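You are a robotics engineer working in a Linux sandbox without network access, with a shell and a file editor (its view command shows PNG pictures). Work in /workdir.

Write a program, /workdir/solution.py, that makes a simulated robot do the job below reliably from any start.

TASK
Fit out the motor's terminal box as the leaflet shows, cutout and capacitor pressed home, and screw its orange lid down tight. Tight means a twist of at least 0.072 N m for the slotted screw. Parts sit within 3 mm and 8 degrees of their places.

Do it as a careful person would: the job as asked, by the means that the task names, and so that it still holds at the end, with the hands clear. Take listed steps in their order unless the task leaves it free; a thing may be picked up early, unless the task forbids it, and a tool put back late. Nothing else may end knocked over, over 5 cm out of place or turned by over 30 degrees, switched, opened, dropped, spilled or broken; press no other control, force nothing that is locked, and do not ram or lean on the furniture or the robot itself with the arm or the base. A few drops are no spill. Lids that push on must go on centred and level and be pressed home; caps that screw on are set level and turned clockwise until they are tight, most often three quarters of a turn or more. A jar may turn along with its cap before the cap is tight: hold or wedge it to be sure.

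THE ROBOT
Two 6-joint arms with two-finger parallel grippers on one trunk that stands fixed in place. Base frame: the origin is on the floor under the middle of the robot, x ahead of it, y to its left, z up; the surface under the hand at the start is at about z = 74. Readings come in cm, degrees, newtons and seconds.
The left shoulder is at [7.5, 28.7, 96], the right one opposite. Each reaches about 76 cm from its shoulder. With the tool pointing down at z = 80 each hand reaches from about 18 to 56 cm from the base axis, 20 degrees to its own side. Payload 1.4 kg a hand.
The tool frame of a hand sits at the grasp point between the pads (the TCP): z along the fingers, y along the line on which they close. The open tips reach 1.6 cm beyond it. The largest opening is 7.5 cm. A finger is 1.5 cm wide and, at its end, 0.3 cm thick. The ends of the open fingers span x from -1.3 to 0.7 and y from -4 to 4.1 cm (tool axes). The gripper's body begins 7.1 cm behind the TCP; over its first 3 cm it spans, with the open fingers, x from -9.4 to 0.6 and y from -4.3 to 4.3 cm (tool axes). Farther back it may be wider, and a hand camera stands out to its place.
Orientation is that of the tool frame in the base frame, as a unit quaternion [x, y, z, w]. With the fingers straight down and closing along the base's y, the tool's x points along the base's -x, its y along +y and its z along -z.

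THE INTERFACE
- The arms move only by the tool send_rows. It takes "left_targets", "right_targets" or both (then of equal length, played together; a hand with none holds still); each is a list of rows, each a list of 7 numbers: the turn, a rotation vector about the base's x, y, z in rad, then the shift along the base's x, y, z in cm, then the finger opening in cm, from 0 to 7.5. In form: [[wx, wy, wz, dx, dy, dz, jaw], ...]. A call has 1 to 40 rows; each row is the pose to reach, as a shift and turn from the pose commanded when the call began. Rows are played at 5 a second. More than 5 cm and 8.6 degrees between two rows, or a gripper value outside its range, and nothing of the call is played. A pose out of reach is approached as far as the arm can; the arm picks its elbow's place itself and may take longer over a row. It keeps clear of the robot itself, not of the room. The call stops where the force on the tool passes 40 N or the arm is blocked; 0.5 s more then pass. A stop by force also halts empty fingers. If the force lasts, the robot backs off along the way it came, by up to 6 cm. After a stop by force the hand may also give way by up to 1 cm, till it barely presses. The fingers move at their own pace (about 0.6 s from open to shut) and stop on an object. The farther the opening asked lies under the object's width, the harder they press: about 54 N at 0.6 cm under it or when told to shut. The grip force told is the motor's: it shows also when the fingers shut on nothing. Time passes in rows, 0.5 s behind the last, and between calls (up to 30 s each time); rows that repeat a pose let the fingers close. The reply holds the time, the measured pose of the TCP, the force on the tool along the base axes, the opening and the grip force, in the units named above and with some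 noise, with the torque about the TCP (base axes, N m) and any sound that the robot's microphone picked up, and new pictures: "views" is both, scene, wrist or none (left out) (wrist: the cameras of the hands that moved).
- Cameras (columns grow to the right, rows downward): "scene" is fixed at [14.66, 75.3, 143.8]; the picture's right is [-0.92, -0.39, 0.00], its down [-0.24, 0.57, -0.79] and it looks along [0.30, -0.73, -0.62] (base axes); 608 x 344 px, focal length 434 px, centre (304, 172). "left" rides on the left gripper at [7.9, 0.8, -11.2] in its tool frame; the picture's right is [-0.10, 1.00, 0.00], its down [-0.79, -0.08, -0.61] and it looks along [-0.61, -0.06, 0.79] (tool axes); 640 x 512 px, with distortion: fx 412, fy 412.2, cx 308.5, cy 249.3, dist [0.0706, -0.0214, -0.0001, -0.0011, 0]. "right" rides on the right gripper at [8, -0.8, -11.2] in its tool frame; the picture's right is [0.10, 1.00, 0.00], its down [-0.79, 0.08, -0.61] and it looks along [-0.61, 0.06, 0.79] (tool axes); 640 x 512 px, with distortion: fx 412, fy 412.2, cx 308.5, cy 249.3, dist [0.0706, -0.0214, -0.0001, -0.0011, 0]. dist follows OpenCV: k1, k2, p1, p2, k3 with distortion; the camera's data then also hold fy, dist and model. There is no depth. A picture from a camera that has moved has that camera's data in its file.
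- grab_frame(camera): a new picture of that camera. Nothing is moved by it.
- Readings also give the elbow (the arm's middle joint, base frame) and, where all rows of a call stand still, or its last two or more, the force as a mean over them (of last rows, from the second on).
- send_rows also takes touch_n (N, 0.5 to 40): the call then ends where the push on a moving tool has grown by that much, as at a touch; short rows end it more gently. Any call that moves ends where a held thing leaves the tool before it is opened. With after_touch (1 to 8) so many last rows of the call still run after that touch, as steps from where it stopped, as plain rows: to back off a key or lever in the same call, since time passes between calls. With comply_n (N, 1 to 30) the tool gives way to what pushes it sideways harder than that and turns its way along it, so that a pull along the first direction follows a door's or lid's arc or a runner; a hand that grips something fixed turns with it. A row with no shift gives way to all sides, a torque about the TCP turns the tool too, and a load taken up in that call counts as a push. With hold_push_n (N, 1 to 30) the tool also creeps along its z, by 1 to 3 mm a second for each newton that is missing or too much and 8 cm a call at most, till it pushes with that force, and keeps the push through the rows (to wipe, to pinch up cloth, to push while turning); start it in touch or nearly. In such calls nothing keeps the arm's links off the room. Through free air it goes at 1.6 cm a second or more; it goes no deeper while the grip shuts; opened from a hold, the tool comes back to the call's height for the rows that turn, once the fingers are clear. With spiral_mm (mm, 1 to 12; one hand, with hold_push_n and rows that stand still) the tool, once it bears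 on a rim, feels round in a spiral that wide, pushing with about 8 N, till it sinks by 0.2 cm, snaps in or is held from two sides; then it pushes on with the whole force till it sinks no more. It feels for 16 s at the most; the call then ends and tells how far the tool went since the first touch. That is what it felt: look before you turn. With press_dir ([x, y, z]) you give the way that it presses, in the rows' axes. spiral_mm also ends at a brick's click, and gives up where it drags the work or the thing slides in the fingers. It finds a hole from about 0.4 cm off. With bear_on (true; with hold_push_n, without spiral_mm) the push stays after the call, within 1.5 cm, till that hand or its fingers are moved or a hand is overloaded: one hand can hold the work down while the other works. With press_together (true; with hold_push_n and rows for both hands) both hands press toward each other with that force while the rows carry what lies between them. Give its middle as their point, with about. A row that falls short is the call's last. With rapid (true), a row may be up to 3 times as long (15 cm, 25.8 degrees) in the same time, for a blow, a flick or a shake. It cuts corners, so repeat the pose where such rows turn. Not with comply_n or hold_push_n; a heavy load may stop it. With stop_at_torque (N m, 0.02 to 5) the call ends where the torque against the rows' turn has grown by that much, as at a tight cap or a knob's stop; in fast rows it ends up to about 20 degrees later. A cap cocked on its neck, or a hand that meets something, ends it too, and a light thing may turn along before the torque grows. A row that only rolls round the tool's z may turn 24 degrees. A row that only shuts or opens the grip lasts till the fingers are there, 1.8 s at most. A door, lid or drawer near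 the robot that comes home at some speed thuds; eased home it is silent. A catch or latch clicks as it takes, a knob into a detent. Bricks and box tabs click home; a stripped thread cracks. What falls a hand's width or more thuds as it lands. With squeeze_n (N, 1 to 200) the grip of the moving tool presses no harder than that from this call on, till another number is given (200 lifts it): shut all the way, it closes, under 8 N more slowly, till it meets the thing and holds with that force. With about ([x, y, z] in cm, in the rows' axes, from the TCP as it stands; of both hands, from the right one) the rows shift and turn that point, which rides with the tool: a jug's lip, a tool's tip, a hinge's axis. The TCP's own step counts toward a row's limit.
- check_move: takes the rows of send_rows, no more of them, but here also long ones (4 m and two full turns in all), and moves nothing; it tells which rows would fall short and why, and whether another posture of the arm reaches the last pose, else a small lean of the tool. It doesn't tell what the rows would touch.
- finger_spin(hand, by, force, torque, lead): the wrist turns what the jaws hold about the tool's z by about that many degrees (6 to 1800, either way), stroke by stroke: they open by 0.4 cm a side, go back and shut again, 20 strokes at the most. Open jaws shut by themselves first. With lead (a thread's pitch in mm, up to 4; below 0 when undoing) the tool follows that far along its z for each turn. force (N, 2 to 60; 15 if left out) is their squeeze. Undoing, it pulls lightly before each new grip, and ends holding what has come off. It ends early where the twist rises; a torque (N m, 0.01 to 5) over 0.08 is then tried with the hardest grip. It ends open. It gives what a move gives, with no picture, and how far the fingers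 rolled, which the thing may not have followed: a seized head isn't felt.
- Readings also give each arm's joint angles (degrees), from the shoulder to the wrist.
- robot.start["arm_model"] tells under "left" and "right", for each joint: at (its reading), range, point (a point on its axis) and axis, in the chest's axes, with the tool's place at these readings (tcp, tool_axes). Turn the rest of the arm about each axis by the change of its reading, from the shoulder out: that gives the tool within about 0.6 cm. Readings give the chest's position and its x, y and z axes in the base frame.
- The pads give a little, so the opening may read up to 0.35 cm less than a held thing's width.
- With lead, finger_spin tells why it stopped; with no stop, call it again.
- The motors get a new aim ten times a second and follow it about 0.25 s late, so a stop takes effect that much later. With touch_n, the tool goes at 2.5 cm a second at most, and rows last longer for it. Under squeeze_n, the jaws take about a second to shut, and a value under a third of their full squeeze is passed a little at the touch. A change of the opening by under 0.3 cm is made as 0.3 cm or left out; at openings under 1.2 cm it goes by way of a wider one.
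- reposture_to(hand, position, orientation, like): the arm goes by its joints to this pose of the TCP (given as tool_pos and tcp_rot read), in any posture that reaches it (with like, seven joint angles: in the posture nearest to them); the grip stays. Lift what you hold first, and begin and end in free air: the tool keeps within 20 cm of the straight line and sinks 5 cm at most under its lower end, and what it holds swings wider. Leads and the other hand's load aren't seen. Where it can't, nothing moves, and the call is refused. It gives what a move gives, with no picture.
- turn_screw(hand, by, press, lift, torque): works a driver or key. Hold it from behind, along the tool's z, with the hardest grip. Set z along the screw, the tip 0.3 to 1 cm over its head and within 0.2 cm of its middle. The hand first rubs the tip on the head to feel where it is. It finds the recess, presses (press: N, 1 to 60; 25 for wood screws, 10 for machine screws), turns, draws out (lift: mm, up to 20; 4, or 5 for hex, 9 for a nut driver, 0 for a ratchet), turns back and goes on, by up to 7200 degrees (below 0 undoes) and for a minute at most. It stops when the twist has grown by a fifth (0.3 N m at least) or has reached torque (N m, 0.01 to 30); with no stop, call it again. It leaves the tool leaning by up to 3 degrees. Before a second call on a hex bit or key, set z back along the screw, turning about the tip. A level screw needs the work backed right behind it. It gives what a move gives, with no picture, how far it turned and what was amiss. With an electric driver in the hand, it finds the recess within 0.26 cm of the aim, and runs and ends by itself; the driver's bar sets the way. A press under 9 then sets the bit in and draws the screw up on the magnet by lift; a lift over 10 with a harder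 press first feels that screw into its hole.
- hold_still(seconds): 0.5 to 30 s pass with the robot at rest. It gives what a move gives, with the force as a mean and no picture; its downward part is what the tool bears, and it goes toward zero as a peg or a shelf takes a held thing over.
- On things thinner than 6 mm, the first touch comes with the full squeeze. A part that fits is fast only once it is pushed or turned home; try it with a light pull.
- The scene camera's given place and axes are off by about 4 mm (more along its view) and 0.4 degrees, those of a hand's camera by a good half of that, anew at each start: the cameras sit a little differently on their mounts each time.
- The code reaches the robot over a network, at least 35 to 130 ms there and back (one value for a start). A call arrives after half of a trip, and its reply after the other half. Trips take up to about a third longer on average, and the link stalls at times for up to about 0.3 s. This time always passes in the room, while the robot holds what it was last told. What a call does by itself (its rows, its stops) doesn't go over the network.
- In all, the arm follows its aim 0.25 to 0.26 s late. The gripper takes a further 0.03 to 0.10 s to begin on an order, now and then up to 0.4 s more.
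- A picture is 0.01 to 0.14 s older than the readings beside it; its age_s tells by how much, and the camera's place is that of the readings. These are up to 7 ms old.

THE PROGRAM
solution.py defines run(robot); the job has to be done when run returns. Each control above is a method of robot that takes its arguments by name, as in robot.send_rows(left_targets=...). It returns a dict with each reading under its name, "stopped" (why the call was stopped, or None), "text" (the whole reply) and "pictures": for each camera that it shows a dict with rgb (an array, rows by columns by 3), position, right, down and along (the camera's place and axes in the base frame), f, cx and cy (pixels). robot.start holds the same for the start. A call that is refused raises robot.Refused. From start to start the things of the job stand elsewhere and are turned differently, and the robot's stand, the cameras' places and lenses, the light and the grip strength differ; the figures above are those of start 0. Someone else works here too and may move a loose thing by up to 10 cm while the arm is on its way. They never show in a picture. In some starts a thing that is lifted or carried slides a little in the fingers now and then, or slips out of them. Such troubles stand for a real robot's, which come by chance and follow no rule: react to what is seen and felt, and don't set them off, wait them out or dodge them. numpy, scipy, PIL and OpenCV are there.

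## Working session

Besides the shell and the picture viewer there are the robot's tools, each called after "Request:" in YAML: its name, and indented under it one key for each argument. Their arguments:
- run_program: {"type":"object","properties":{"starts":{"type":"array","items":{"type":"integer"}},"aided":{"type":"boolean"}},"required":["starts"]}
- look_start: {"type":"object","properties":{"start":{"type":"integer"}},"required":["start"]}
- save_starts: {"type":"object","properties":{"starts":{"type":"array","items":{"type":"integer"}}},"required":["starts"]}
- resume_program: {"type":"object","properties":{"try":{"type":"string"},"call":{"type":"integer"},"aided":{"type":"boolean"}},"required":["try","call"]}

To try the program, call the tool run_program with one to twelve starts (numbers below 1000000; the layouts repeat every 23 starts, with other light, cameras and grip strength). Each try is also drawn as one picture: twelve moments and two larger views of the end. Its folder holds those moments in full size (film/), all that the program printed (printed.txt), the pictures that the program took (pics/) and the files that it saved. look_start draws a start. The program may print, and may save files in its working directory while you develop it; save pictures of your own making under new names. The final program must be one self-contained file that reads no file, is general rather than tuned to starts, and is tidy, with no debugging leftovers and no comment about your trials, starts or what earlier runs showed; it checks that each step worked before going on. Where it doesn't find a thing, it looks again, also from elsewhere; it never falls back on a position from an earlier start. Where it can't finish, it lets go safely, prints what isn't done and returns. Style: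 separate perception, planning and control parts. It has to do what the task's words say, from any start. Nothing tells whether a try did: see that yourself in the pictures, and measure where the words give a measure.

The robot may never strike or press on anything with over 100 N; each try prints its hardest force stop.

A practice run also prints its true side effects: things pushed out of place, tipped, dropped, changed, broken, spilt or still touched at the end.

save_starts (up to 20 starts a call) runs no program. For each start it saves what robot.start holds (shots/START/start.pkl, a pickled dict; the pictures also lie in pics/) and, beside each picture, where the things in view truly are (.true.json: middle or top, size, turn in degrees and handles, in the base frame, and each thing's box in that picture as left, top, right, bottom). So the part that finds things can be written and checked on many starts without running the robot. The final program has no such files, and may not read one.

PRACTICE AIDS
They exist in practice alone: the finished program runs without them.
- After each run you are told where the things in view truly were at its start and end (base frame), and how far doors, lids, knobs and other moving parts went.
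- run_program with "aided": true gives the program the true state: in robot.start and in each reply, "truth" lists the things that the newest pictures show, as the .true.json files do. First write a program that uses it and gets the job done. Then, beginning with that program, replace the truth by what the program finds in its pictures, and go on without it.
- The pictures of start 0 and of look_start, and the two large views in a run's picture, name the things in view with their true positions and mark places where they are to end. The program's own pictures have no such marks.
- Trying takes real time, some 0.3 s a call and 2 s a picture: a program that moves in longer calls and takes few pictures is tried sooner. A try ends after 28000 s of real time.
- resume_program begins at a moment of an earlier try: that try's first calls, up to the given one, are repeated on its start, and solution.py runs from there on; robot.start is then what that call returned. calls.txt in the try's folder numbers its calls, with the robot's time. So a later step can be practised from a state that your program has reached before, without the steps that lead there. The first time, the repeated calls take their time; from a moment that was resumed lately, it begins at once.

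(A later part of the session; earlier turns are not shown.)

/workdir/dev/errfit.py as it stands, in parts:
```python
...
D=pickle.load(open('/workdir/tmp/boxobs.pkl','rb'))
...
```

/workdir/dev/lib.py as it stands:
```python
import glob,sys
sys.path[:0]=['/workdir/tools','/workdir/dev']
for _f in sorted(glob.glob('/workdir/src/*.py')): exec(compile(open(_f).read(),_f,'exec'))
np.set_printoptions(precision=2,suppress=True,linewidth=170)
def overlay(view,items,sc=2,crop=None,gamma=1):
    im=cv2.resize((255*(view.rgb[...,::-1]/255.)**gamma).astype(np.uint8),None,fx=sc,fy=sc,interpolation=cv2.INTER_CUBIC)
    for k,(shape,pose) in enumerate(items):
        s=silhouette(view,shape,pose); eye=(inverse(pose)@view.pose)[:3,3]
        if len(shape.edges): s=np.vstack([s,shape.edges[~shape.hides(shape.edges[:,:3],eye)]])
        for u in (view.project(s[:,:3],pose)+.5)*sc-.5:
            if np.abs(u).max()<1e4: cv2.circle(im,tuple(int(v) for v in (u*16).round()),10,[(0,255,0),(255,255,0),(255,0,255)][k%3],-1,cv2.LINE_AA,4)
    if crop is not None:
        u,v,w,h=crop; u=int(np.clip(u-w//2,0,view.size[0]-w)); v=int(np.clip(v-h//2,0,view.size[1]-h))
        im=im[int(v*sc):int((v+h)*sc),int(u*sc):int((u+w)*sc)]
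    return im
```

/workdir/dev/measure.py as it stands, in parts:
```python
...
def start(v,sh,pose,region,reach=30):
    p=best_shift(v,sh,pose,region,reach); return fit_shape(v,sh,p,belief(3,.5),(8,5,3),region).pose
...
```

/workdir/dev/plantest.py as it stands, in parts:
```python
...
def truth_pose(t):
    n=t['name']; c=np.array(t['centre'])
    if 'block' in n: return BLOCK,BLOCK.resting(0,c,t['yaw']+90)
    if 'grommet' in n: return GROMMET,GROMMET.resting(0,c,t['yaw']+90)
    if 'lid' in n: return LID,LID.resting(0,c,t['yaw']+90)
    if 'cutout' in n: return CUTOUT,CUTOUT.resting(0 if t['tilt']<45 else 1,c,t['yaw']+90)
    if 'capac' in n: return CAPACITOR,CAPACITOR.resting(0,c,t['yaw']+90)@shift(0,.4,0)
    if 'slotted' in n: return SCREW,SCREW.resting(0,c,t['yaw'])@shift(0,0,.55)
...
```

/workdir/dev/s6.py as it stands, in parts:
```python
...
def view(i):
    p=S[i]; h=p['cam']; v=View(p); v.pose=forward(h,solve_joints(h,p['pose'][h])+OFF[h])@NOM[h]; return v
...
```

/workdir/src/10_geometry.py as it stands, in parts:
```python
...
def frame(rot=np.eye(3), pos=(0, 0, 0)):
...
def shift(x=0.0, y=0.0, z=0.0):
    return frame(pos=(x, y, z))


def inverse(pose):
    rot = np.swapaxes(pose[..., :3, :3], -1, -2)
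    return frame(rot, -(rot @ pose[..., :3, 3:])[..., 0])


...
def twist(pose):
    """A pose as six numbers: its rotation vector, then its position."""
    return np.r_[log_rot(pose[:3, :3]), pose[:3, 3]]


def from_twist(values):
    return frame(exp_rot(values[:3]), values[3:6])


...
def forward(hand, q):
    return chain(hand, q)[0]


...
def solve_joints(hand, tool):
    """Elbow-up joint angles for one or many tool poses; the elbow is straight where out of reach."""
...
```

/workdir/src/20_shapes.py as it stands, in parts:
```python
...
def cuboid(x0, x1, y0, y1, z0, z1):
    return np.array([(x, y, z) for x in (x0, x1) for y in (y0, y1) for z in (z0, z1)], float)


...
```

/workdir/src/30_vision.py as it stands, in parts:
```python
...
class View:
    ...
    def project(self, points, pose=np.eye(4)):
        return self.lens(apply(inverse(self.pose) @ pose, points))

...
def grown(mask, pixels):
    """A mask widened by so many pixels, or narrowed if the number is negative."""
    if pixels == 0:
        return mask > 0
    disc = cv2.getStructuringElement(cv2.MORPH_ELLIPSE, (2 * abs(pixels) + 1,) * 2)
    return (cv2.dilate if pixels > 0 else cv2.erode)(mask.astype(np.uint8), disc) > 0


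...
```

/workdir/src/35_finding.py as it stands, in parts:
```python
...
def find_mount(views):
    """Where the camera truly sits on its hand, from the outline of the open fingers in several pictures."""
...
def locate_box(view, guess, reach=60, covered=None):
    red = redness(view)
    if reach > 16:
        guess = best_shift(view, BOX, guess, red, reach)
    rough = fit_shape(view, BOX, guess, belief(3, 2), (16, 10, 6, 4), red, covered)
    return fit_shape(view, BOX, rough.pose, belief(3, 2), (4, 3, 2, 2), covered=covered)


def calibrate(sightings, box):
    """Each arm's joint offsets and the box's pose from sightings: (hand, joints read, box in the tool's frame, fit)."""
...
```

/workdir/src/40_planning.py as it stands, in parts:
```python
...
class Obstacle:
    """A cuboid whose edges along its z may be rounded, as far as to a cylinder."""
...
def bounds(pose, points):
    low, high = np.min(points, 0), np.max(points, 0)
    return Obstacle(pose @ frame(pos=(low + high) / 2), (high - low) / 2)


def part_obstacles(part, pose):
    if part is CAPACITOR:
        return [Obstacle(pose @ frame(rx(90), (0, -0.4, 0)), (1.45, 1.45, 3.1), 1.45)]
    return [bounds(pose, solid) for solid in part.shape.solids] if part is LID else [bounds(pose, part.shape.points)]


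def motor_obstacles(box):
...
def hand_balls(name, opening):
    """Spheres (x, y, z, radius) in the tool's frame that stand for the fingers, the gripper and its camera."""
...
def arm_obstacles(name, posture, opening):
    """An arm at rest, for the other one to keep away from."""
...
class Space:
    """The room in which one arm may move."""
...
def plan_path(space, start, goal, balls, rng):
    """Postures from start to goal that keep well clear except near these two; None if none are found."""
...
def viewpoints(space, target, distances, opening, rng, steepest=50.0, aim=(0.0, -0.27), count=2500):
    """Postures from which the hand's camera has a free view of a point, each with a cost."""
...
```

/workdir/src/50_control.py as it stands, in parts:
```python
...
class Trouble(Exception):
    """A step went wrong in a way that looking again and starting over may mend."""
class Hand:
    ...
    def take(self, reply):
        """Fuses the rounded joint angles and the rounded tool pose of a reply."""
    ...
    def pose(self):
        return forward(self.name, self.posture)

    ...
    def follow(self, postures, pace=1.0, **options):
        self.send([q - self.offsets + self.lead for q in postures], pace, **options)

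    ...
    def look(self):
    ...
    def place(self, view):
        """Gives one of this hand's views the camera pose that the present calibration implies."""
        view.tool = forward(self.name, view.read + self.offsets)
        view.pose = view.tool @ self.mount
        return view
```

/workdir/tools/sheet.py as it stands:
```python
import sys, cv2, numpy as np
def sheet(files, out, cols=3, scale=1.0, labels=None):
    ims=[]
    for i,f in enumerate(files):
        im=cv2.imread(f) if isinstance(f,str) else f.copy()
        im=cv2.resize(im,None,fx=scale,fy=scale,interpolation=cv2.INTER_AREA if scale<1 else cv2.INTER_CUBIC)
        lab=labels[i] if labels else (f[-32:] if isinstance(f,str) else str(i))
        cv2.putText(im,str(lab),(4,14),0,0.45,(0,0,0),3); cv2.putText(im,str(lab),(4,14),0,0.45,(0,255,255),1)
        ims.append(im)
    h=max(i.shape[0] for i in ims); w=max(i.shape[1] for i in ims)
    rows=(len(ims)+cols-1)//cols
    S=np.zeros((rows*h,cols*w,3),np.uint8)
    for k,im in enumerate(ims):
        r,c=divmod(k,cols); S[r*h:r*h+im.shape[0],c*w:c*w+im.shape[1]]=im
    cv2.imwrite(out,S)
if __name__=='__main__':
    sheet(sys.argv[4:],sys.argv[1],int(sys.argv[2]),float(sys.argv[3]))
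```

```bash
cd /workdir; cat > dev/harness.py <<'E'
import lib, pickle, io, os, time, json
from lib import *
class Spy:
    """wraps the robot: counts calls, logs replies, keeps the truth"""
    def __init__(s,robot,n=0):
        s.r=robot; s.start=robot.start; s.n=n; s.log=[]; s.Refused=robot.Refused; s.truth=robot.start.get('truth'); s.t=robot.start.get('time',0); s.last=robot.start; s.tag=''
    def __getattr__(s,k):
        f=getattr(s.r,k)
        def call(**kw):
            r=f(**kw); s.n+=1
            if r.get('pictures') and 'truth' in r: s.truth=r['truth']
            s.t=r.get('time',s.t); s.last=r
            extra=note(r)
            if extra and k!='grab_frame': print(f'  [{s.n} t={s.t}] {extra[:260]}')
            q={a:b for a,b in r.items() if a!='pictures'}
            if r.get('pictures'): q['pictures']={c:{**p,'rgb':cv2.imencode('.png',p['rgb'])[1]} for c,p in r['pictures'].items()}
            s.log.append((s.n,k,kw,q,s.tag))
            return r
        return call
    def save(s): pickle.dump(s.log,open('spy.pkl','wb'))
    def true(s,name): return [t for t in s.truth or [] if name in t['name']]
def note(r):
    return ' | '.join(l for l in r['text'].split('\n') if l.strip() and not any(l.startswith(p) for p in ('time:','left_','right_','chest','left joints','right joints')))
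PARTS={p.name:p for p in (BLOCK,CUTOUT,CAPACITOR,GROMMET,LID,SCREW)}
class P(pickle.Pickler):
    def persistent_id(s,o): return 'robot' if isinstance(o,Spy) else o.name if isinstance(o,Part) else None
def dump(obj,spy,name):
    with open(f'{name}.ck','wb') as f: P(f).dump((spy.n,obj))
    print(f'CHECKPOINT {name} call {spy.n} t={spy.t}')
def load(path,spy):
    class U(pickle.Unpickler):
        def persistent_load(s,i): return spy if i=='robot' else PARTS[i]
    n,obj=U(open(path,'rb')).load()
    if spy: spy.n=n
    return obj
def spylog(run):
    L=pickle.load(open(f'/workdir/runs/{run}/spy.pkl','rb'))
    for e in L:
        for p in e[3].get('pictures',{}).values(): p['rgb']=cv2.imdecode(p['rgb'],1)
    return L
def save_overlay(name,view,items,centre=None,size=200,sc=3):
    crop=None if centre is None else (*view.project(np.array([centre]))[0],size,size)
    cv2.imwrite(f'{name}.jpg',overlay(view,items,sc if crop else 1,crop,.65))
def true_box(spy):
    m=spy.true('motor')[0]; return frame(rz(m['yaw']+90),[*m['centre'][:2],88.6])@shift(0,.9,0)
E
cat > dev/exp1.py <<'E'
from harness import *
from plantest import truth_pose
import traceback
rng=np.random.default_rng(0)
PARK={'left':np.radians([50,-25,105,70,0,0]),'right':np.radians([-50,-25,105,70,0,0])}
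class W: pass
def space(w,h,skip=None):
    o=w.hands['right' if h.name=='left' else 'left']
    return Space(h.name,motor_obstacles(w.box)+w.fixed+[b for i,(p,q) in enumerate(w.loose) if i!=skip for b in part_obstacles(p,q)]+arm_obstacles(o.name,o.posture,o.opening),h.offsets)
def travel(w,h,q,extra=None,skip=None):
    b=hand_balls(h.name,max(h.jaw,h.opening))
    if extra is not None: b=np.vstack([b,extra])
    p=plan_path(space(w,h,skip),h.posture,q,b,rng)
    if p is None: raise Trouble('no path')
    h.follow(p[1:])
def setup(spy):
    w=W(); w.hands={n:Hand(spy,n) for n in HANDS}; w.truebox=w.box=true_box(spy)
    w.fixed=[Obstacle(w.box@shift(x,y-.9,-3.6),(2.5,2.5,11.5),2.5) for x,y in((9.5,24.1),(7.2,-44.6))]+[bounds(w.box,cuboid(24,40,-25,10,-15,12))]
    w.loose=[]
    for h in w.hands.values(): travel(w,h,PARK[h.name]); print('park',h.pose[:3,3],np.degrees(h.command-h.read))
    spy.grab_frame(camera='scene'); w.loose=[truth_pose(t) for t in spy.truth if truth_pose(t)]
    sight=[]; views={}
    for h in w.hands.values():
        Q,c=viewpoints(space(w,h),w.box[:3,3]-Z,(21,32),7.5,rng,55)
        if len(Q)<5: print(h.name,'cannot see'); continue
        pick=[int(c.argmin())]
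        for _ in range(6): pick.append(int(np.argmax(np.linalg.norm(Q[:,None]-Q[pick],axis=2).min(1)-.25*c)))
        V=[]
        while pick:
            j=min(pick,key=lambda j:np.linalg.norm((Q[j]-h.posture)*JOINT_REACH)); pick.remove(j)
            travel(w,h,Q[j]); V.append(h.look()); print('cmd-read',np.degrees(h.command-h.read),'pic-read',np.degrees(V[-1].read-h.read))
        h.mount=find_mount(V); print(h.name,'mount',twist(inverse(CAMERA_MOUNT[h.name])@h.mount))
        for v in V:
            h.place(v); v.blind=grown(v.blind,6); f=locate_box(v,w.box,90); print(round(f.share,2),end=' ')
            if f.share>.6: sight.append((h.name,v.read,inverse(v.tool)@f.pose,f))
        travel(w,h,PARK[h.name])
    off,w.box,miss=calibrate(sight,w.box)
    for h in w.hands.values(): h.offsets=off[h.name]; print(h.name,np.degrees(h.offsets))
    print('miss',miss,'box err',twist(inverse(w.truebox)@w.box))
    w.fix=w.box@inverse(w.truebox); w.loose=[(p,w.fix@q) for p,q in w.loose]
    return w
def run(robot):
    spy=Spy(robot)
    try:
        w=setup(spy); dump(w,spy,'cal')
        h=w.hands['right']
        for k in range(4):
            h.take(spy.hold_still(seconds=.5)); v=h.look(); print(h.pose[:3,3],v.tool[:3,3])
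    except Exception: traceback.print_exc()
    spy.save()
E
cat > solution.py <<'E'
import sys
sys.path.insert(0,'/workdir/dev')
from exp1 import run
E
```

```text
(no output)
```

Request:
run_program:
  starts: [4,5]
  aided: true

```text
start 4: the program ran to its end; ended at 98 s after 48 calls; force stops 0; side effects: none; picture: runs/013_start4/film.png
truly, at the start (base frame, cm): terminal block middle [35.9, 6.1, 74.7], turned 180.0 degrees; cable grommet middle [33.9, -13.7, 74.9], turned -34.0 degrees; hooded box lid middle [53.6, -30.8, 75.7], turned -82.0 degrees; thermal cutout middle [61.4, 31.4, 74.9], turned 158.0 degrees; run capacitor middle [31.1, 30.4, 75.5], turned -16.0 degrees; slotted screw middle [33.1, -4.5, 74.3], turned -113.0 degrees; slotted screw middle [38.9, -8.4, 74.3], turned -95.0 degrees; slotted screw middle [33.6, -25.1, 74.4], turned 21.0 degrees; slotted screw middle [39.9, -4.0, 74.4], turned 22.0 degrees; open pump motor middle [50.5, -0.9, 81.3], turned -90.0 degrees; flat screwdriver middle [60.0, 23.2, 85.3], turned -86.0 degrees
truly, at the end (base frame, cm): terminal block middle [35.9, 6.1, 74.7], turned 180.0 degrees; cable grommet middle [33.9, -13.7, 74.9], turned -34.0 degrees; hooded box lid middle [53.6, -30.8, 75.7], turned -82.0 degrees; run capacitor middle [31.1, 30.4, 75.5], turned -16.0 degrees; slotted screw middle [38.9, -8.4, 74.3], turned -95.0 degrees; slotted screw middle [39.9, -4.0, 74.4], turned 22.0 degrees; blue wound pole middle [40.1, -45.0, 76.8], turned 0.0 degrees; yellow wound pole middle [40.1, -52.0, 76.8], turned 0.0 degrees; red wound pole middle [40.1, -59.0, 76.8], turned 0.0 degrees; blue wound pole middle [47.1, -45.0, 76.8], turned 0.0 degrees; yellow wound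 pole middle [47.1, -52.0, 76.8], turned 0.0 degrees; red wound pole middle [47.1, -59.0, 76.8], turned 0.0 degrees; cross screwdriver middle [57.7, -45.5, 84.8], turned -107.0 degrees
park [ 20.27  46.97 107.1 ] [ 0.12 -0.1   0.1  -0.01 -0.09 -0.01]
park [ 20.16 -46.9  107.02] [ 0.12  0.12 -0.17 -0.07 -0.18 -0.29]
cmd-read [-0.06  0.27  0.03 -0.02 -0.08  0.31] pic-read [ 0.11 -0.07 -0.02  0.04 -0.02 -0.08]
cmd-read [-0.24  0.27 -0.21  0.18  0.11 -0.34] pic-read [ 0.1  -0.15  0.1   0.08 -0.18 -0.39]
cmd-read [-0.08  0.55 -0.04 -1.17  0.3  -0.85] pic-read [ 0.05 -0.26  0.49 -0.59  0.02 -0.43]
cmd-read [ 0.17 -0.72  0.66 -0.59 -0.32 -0.08] pic-read [-0.02 -0.19 -0.07 -0.    0.03  0.07]
cmd-read [ 0.21  0.55 -1.65  1.72 -0.33 -0.28] pic-read [ 0.03 -0.33  0.54 -0.23  0.05 -0.07]
cmd-read [ 0.02  0.65 -1.12  0.73 -0.33  0.04] pic-read [ 0.01  0.13 -0.31  0.24  0.02 -0.12]
cmd-read [-0.06 -0.22 -0.08  0.16  0.    0.12] pic-read [ 0.08 -0.13  0.2  -0.19 -0.08 -0.12]
left mount [-0.    0.    0.    0.07  0.06  0.09]
0.64 0.84 0.44 0.82 0.88 0.95 0.88 cmd-read [ 0.3   0.28  0.06 -0.45  0.39 -0.29] pic-read [-0.12 -0.    0.08 -0.15  0.25  0.1 ]
cmd-read [ 0.   -0.08  0.27 -0.65  0.09  0.15] pic-read [-0.22 -0.22  0.13  0.07  0.18  0.11]
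cmd-read [ 0.28  0.01 -0.12  0.3  -0.11  0.2 ] pic-read [-0.12 -0.2   0.33 -0.19  0.14  0.34]
cmd-read [ 0.16  0.38  0.34 -0.74 -0.34  0.21] pic-read [-0.07 -0.15  0.31 -0.46 -0.04  0.12]
cmd-read [ 0.1  -0.12  0.77 -1.25 -0.34  0.87] pic-read [-0.08 -0.25  0.5  -0.25 -0.03  0.01]
cmd-read [-0.13  0.26  0.11 -0.07  0.03  0.01] pic-read [-0.1  -0.39  0.66 -0.33 -0.05  0.01]
cmd-read [-0.07  0.21  0.33 -0.4   0.26 -0.13] pic-read [-0.11 -0.1   0.13 -0.05 -0.    0.07]
right mount [ 0.   -0.   -0.   -0.21  0.24  0.07]
0.94 0.72 0.84 0.74 0.71 0.98 0.98 left [ 1.84  0.94  0.06  5.74  0.94 -0.12]
right [ 1.46 -0.1   0.43  0.06  0.74 -2.86]
miss [6.03 2.5  1.2  5.76 3.37 4.64 3.35 2.26 3.16 3.52 5.6  4.83 2.27] box err [ 0.    0.    0.03 -1.1   1.52  0.  ]
CHECKPOINT cal call 40 t=92.6
[ 20.96 -46.32 106.92] [ 20.95 -46.39 106.93]
[ 20.96 -46.32 106.91] [ 20.94 -46.39 106.93]
[ 20.95 -46.32 106.9 ] [ 20.94 -46.39 106.93]
[ 20.95 -46.31 106.9 ] [ 20.94 -46.39 106.92]

start 5: the program ran to its end; ended at 86 s after 47 calls; force stops 0; side effects: none; picture: runs/013_start5/film.png
truly, at the start (base frame, cm): terminal block middle [35.5, -17.3, 74.7], turned -159.0 degrees; cable grommet middle [49.0, -6.3, 74.9], turned -123.0 degrees; hooded box lid middle [45.7, -57.1, 75.7], turned 133.0 degrees; thermal cutout middle [56.8, -13.1, 74.9], turned -96.0 degrees; run capacitor middle [65.8, -21.7, 75.5], turned -45.0 degrees; slotted screw middle [26.5, -22.7, 74.3], turned -160.0 degrees; slotted screw middle [52.9, -7.5, 74.4], turned -166.0 degrees; slotted screw middle [39.8, -22.7, 74.4], turned 125.0 degrees; slotted screw middle [39.1, -12.9, 74.4], turned -115.0 degrees; open pump motor middle [49.2, -29.3, 81.3], turned -135.0 degrees; cross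 screwdriver middle [22.7, -65.9, 84.8], turned -152.0 degrees; blue wound pole middle [10.7, -53.1, 76.8], turned -45.0 degrees; blue wound pole middle [15.7, -58.1, 76.8], turned -45.0 degrees; yellow wound pole middle [10.7, -63.0, 76.8], turned -45.0 degrees
truly, at the end (base frame, cm): terminal block middle [35.5, -17.3, 74.7], turned -159.0 degrees; cable grommet middle [49.0, -6.3, 74.9], turned -123.0 degrees; hooded box lid middle [45.7, -57.1, 75.7], turned 133.0 degrees; thermal cutout middle [56.8, -13.1, 74.9], turned -96.0 degrees; run capacitor middle [65.8, -21.7, 75.5], turned -45.0 degrees; slotted screw middle [39.8, -22.7, 74.4], turned 125.0 degrees; cross screwdriver middle [22.7, -65.9, 84.8], turned -152.0 degrees; blue wound pole middle [10.7, -53.1, 76.8], turned -45.0 degrees; blue wound pole middle [15.7, -58.1, 76.8], turned -45.0 degrees; insulating disc middle [15.9, -72.5, 74.9], turned -135.0 degrees
park [ 20.2   46.88 107.07] [ 0.18 -0.2   0.22 -0.41 -0.22 -0.37]
park [ 20.18 -46.94 107.17] [-0.1  -0.15  0.37 -0.39  0.16 -0.21]
cmd-read [ 0.01  0.38 -0.44  0.08 -0.32  0.01] pic-read [ 0.03  0.02 -0.23  0.24 -0.16 -0.12]
cmd-read [-0.13  0.25 -0.21  0.16  0.05 -0.27] pic-read [-0.03 -0.1   0.09  0.02 -0.07  0.07]
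cmd-read [-0.09  0.27 -0.32  0.57  0.32  0.34] pic-read [ 0.01 -0.16  0.19 -0.01 -0.15 -0.05]
cmd-read [-0.01 -0.58  0.53 -0.57  0.23 -0.31] pic-read [ 0.01 -0.13  0.34 -0.35 -0.01 -0.23]
cmd-read [ 0.14  0.16  0.14 -0.06 -0.17  0.15] pic-read [ 0.01 -0.24  0.38 -0.18 -0.1   0.03]
cmd-read [ 0.09 -0.33  0.2  -0.08 -0.19  0.23] pic-read [ 0.    0.01 -0.03 -0.01 -0.06 -0.02]
cmd-read [-0.11  0.05  0.34 -0.15 -0.32  0.01] pic-read [-0.02 -0.01  0.08  0.12 -0.08 -0.03]
left mount [ 0.    0.    0.    0.1  -0.01 -0.32]
0.8 0.9 0.82 0.78 0.89 0.91 0.87 cmd-read [-0.12  0.35 -0.29 -0.16  0.39  0.41] pic-read [-0.07 -0.03  0.03  0.07 -0.06 -0.02]
cmd-read [ 0.05  0.33 -0.41  0.3  -0.12 -0.24] pic-read [-0.07  0.05 -0.06  0.13 -0.04  0.08]
cmd-read [-0.11  0.27  0.08 -0.03  0.37  0.13] pic-read [-0.07  0.19 -0.09  0.19  0.14  0.14]
cmd-read [ 0.17  0.34 -0.24  0.19 -0.3  -0.04] pic-read [-0.08 -0.2   0.39 -0.15  0.02 -0.06]
cmd-read [ 0.14 -0.29  0.14 -0.09 -0.38  0.01] pic-read [-0.08 -0.16  0.22 -0.01 -0.01 -0.02]
cmd-read [ 0.09 -0.17  0.57 -1.22 -0.38  0.29] pic-read [-0.12 -0.15  0.29 -0.14  0.02  0.12]
cmd-read [-0.23  0.17  0.12 -0.33  0.49 -0.09] pic-read [-0.32 -0.02 -0.12  0.28  0.31  0.18]
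right mount [-0.    0.   -0.    0.04  0.05  0.05]
0.91 0.89 0.99 0.99 0.99 0.84 0.82 left [ 0.58  0.57 -0.5  -1.68 -1.79 -5.63]
right [ 0.86 -0.27 -0.25 -1.98 -1.5   1.74]
miss [3.02 6.08 1.43 2.98 3.7  4.48 1.74 2.35 3.36 4.47 2.28 1.14 5.16 6.82] box err [ 0.    0.   -0.    0.6   0.69  0.  ]
CHECKPOINT cal call 39 t=81.0
[ 20.55 -47.61 107.53] [ 20.53 -47.69 107.54]
[ 20.55 -47.61 107.53] [ 20.53 -47.69 107.54]
[ 20.55 -47.61 107.54] [ 20.53 -47.69 107.54]
[ 20.55 -47.61 107.54] [ 20.53 -47.69 107.55]
```

```bash
cd /workdir; cat > dev/caldbg.py <<'E'
from harness import *
from sheet import sheet
run=sys.argv[1]
L=spylog(run); w=load(f'/workdir/runs/{run}/cal.ck',None)
class R:
    def grab_frame(s,camera): return s.r
rb=R(); ims=[]; sight=[]
last=None
for n,k,kw,r,tag in L:
    if k=='grab_frame' and kw['camera']!='scene' and n<41:
        h=w.hands[kw['camera']]; h.robot=rb; rb.r=r; h.opening=7.5; v=h.look(); v.blind=grown(v.blind,6)
        f=locate_box(v,w.box,90); sight.append((h.name,v.read,inverse(v.tool)@f.pose,f))
        e=twist(inverse(w.box)@f.pose); print(h.name,round(f.share,2),np.degrees(e[:3]),e[3:])
        ims.append(overlay(v,[(BOX,f.pose)],1,None,.7)[:380])
sheet(ims,'/workdir/tmp/a.png',4,.62,['']*len(ims))
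for n,k,kw,r,tag in L[-3:]:
    print({a:b for a,b in r.items() if a in('right_tool_pos','right_tcp_rot')},{c:p['position'] for c,p in r.get('pictures',{}).items()})
E
python3 dev/caldbg.py 013_start4
```

```text
left 0.74 [ 0.08 -0.59 -0.37] [ 0.24  0.09 -0.39]
left 0.84 [-0.05 -0.07 -0.09] [-0.14 -0.03 -0.03]
left 0.78 [-0.12  0.01 -0.39] [-0.39 -0.21  0.  ]
left 0.82 [0.2  0.02 0.15] [-0.04  0.04  0.03]
left 0.88 [-0.16  0.13 -0.02] [ 0.2  -0.25  0.12]
left 0.96 [-0.16  0.76 -0.14] [ 0.16  0.1  -0.04]
left 0.88 [-0.29 -0.23  0.02] [-0.22 -0.16  0.  ]
right 0.93 [ 0.47 -0.23  0.15] [ 0.03  0.03 -0.2 ]
right 0.7 [ 2.19 -0.28  2.2 ] [ 0.46  0.11 -0.44]
right 0.85 [ 0.21 -0.15 -0.02] [ 0.18 -0.02 -0.06]
right 0.74 [ 0.21  0.54 -0.38] [-0.07  0.01 -0.04]
right 0.62 [ 0.14  0.84 -0.2 ] [-0.03  0.16  0.23]
right 0.98 [0.18 0.16 0.12] [ 0.22 -0.2   0.01]
right 0.98 [0.51 0.25 0.25] [-0.   -0.06  0.04]
{} {'right': array([ 11.62, -38.11, 112.88])}
{'right_tool_pos': [20.28, -47.07, 107.1], 'right_tcp_rot': [0.409, 0.875, -0.108, 0.234]} {}
{} {'right': array([ 11.62, -38.11, 112.87])}
```

View /workdir/tmp/a.png

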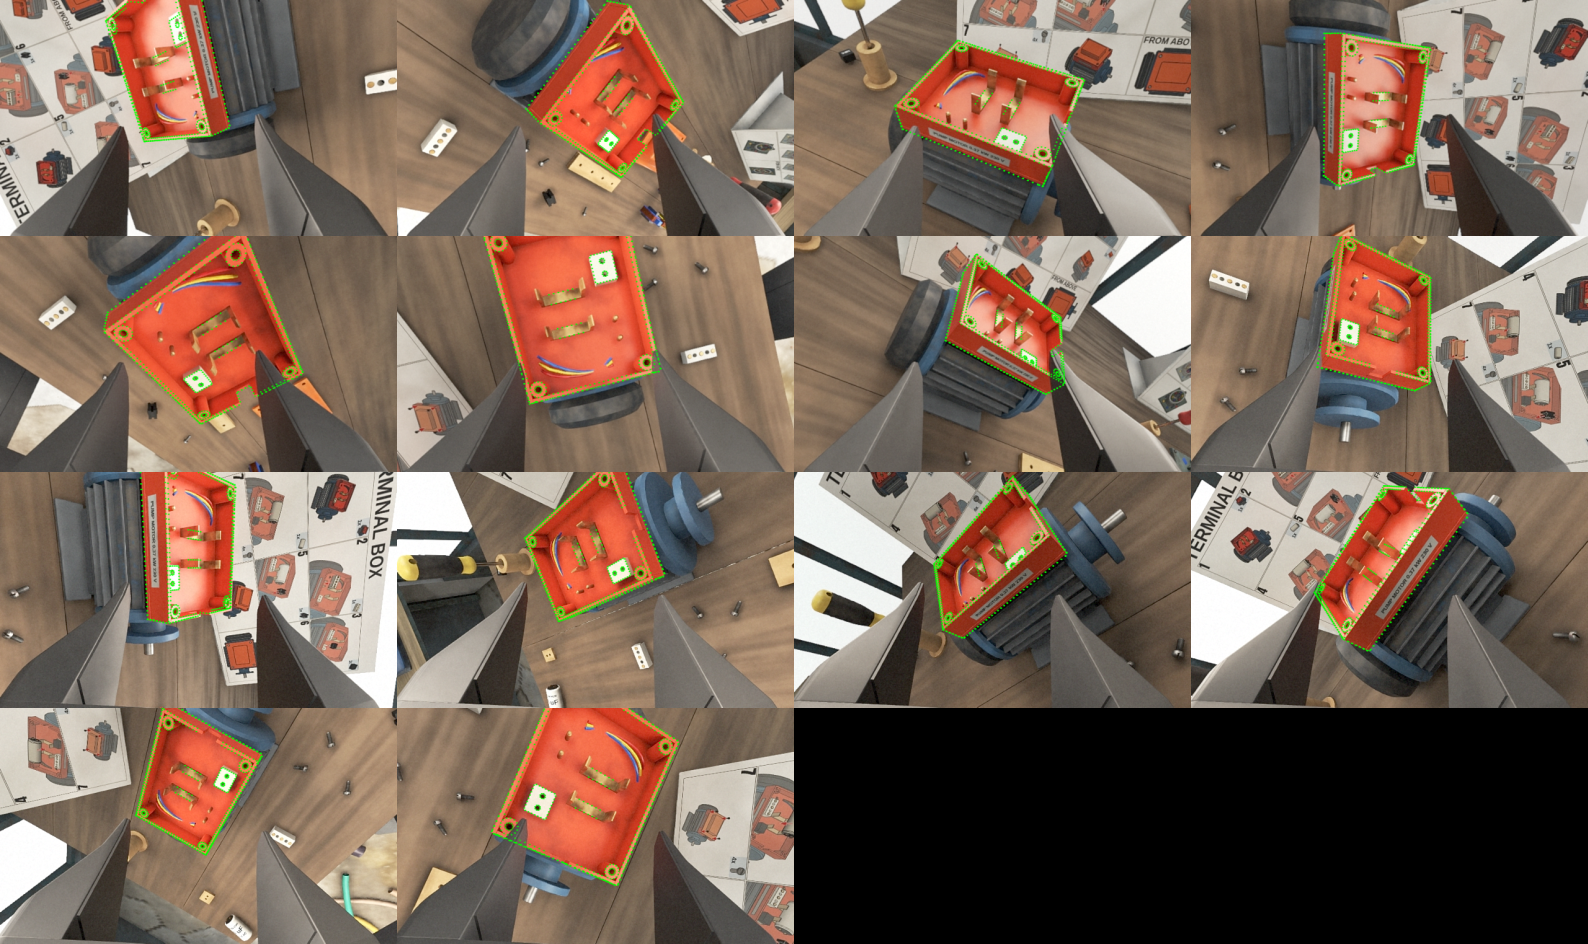

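```bash
cd /workdir; cat >> dev/caldbg.py <<'E'
off={'left':np.radians([0.09,1.18,-0.48,5.9,0.94,-0.3]),'right':np.radians([-0.38,-0.06,0.33,0.01,0.46,-2.82])}
for h,read,rel,f in sight:
    e=twist(inverse(w.truebox)@forward(h,read+off[h])@rel); print(h,np.degrees(e[:3]),e[3:],np.degrees(read))
o,b,m=calibrate(sight,w.truebox); print({k:np.degrees(v) for k,v in o.items()},twist(inverse(w.truebox)@b),m)
E
python3 dev/caldbg.py 013_start4 | tail -16
```

```text
{} {'right': array([ 11.62, -38.11, 112.87])}
left [ 0.12 -0.79 -0.36] [-1.57  0.18 -0.21] [-29.61  -3.61 132.3    0.25  -4.43 102.11]
left [-0.04 -0.25 -0.1 ] [-1.97  0.05  0.13] [-34.78   9.67 108.04  23.3   -3.58 -90.61]
left [-0.08  0.02 -0.3 ] [-2.3  -0.17  0.03] [-65.19  47.84  85.68  36.    72.01 -85.43]
left [ 0.2  -0.    0.16] [-1.95  0.13  0.09] [-56.11  43.43  56.33  67.59  41.34 -18.64]
left [-0.23 -0.01 -0.06] [-1.69 -0.11  0.18] [-35.44  49.62  39.86  76.46  -6.45 -81.09]
left [-0.22  0.52 -0.14] [-1.73  0.29  0.01] [-13.71  51.67  49.    74.93 -36.28  95.25]
left [-0.24 -0.3   0.11] [-2.11 -0.18  0.09] [ -64.98   13.83  148.09  -44.69   53.35 -108.61]
right [ 0.23 -0.39  0.09] [ 0.05  0.09 -0.28] [  5.39  26.16 107.65  15.84  54.34 -95.  ]
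right [ 2.08 -0.47  2.05] [ 0.49  0.14 -0.38] [  30.22    1.52  141.18  -19.54    2.17 -111.18]
right [ 0.08 -0.38 -0.11] [0.21 0.02 0.02] [ 37.81   3.56 114.62  20.41  -3.86 106.85]
right [ 0.19  0.35 -0.54] [-0.13  0.05  0.08] [ 63.76  24.41 130.62 -29.77 -57.85  99.82]
right [ 0.08  0.56 -0.18] [-0.11  0.29  0.37] [ 65.12  54.12  77.77  38.25 -76.53  51.43]
right [ 0.02 -0.09  0.12] [ 0.26 -0.17  0.07] [38.75 32.79 51.85 75.57 -6.84 71.73]
right [0.27 0.05 0.3 ] [-0.02 -0.01 -0.03] [ 14.75  49.7   53.68  67.71  34.48 -81.14]
{'left': array([ 1.97,  0.75,  0.38,  5.61,  0.87, -0.07]), 'right': array([ 1.57, -0.13,  0.51, -0.01,  0.79, -2.79])} [ 0.    0.    0.04 -1.14  1.62  0.  ] [6.55 2.63 5.77 1.46 6.41 3.88 3.54 3.46 9.24 2.65 3.61 5.74 4.41 2.62]
```

```bash
cd /workdir; cat > dev/errfit2.py <<'E'
from lib import *
import pickle
exec(open('/workdir/dev/errfit.py').read().split('for s,d in D')[0].split('from scipy.optimize import least_squares')[1])
for s,d in D.items():
  st=pickle.load(open(f'/workdir/shots/{s}/start.pkl','rb'))
  for h in HANDS:
    O=[o for o in d['obs'] if o[0]==h and o[5]>0.75]
    if len(O)<8: continue
    Q=[solve_joints(h,o[1]) for o in O]; Z=[inverse(o[2])@o[3] for o in O]; Q=[solve_joints(h,o[2]@inverse(CAMERA_MOUNT[h])) for o in O]
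    def err(p,i):
        B=shift(*p[6:9])@forward(h,Q[i]+p[:6])@CAMERA_MOUNT[h]@from_twist(p[9:15])@Z[i]
        return twist(inverse(B)@d['W'])
    sig=np.r_[[.05]*6,[3]*3,[.003]*3,[.2]*3]
    Wt=[np.linalg.cholesky(np.linalg.inv(np.linalg.inv(o[4])*4+np.diag(np.r_[[.003]*3,[.05]*3]**2))).T for o in O]
    res=lambda p:np.r_[np.concatenate([Wt[i]@err(p,i) for i in range(len(O))]),p/sig]
    p=least_squares(res,np.zeros(15),x_scale=sig,loss='soft_l1',f_scale=2).x
    E=np.array([err(p,i) for i in range(len(O))])
    q0=solve_joints(h,frame(Rotation.from_quat(st[h+'_tcp_rot']).as_matrix(),st[h+'_tool_pos']))
    qq=solve_joints(h,frame(DOWN,ARM_BASE[h]+(30,0,-10)))
    print(s,h,len(O),np.degrees(E[:,:3]).std(0),E[:,3:].std(0),'off',np.degrees(p[:6]),'base',p[6:9],'tcp err at start',(forward(h,q0+p[:6])-forward(h,q0))[:3,3],'ahead',(forward(h,qq+p[:6])-forward(h,qq))[:3,3])
E
python3 dev/errfit2.py
```

```text
2 left 19 [0.78 0.21 0.18] [0.08 0.08 0.18] off [-0.32  0.07 -0.4   1.87 -0.78 -0.31] base [ 0.4   0.06 -0.38] tcp err at start [ 0.   -0.7   0.15] ahead [-0.56 -0.37  0.25]
4 left 20 [0.16 0.2  0.13] [0.05 0.09 0.08] off [ 0.07  0.66 -0.91  6.81  0.97 -0.17] base [ 2.11 -0.24 -0.73] tcp err at start [-1.71  1.79  0.55] ahead [-2.39  0.33  0.65]
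4 right 21 [0.24 0.2  0.15] [0.06 0.07 0.08] off [-0.71  0.27  0.62 -0.57  0.5  -2.76] base [-0.4   0.12  0.43] tcp err at start [ 0.2   0.12 -0.36] ahead [-0.17 -0.01 -0.37]
11 right 22 [0.24 0.26 0.13] [0.07 0.08 0.09] off [-0.64 -0.11  0.15 -0.2   2.26  1.88] base [-0.16 -0.24  0.12] tcp err at start [ 0.04  0.3  -0.04] ahead [ 0.02  0.18 -0.  ]
13 left 22 [0.17 0.23 0.12] [0.06 0.09 0.07] off [-0.37  0.36 -0.3   2.46  3.03 -1.89] base [ 0.63 -0.69 -0.17] tcp err at start [-0.2   1.27 -0.02] ahead [-0.9   0.83  0.16]
13 right 14 [0.25 0.19 0.14] [0.07 0.08 0.07] off [-0.61  0.42  0.42 -2.27  0.87 -0.34] base [-0.94  0.02  0.47] tcp err at start [ 0.71  0.56 -0.43] ahead [ 0.63 -0.05 -0.51]
0 left 21 [0.38 0.3  0.19] [0.08 0.1  0.1 ] off [-0.3   0.27  0.11  0.1   2.52  1.1 ] base [-0.22 -0.43  0.08] tcp err at start [ 0.34  0.39 -0.27] ahead [-0.15  0.49 -0.14]
0 right 20 [0.23 0.16 0.13] [0.08 0.07 0.07] off [-0.51  0.09  0.58  0.06  0.42  2.2 ] base [-0.17  0.49  0.16] tcp err at start [-0.11 -0.37 -0.23] ahead [-0.39 -0.31 -0.22]
```

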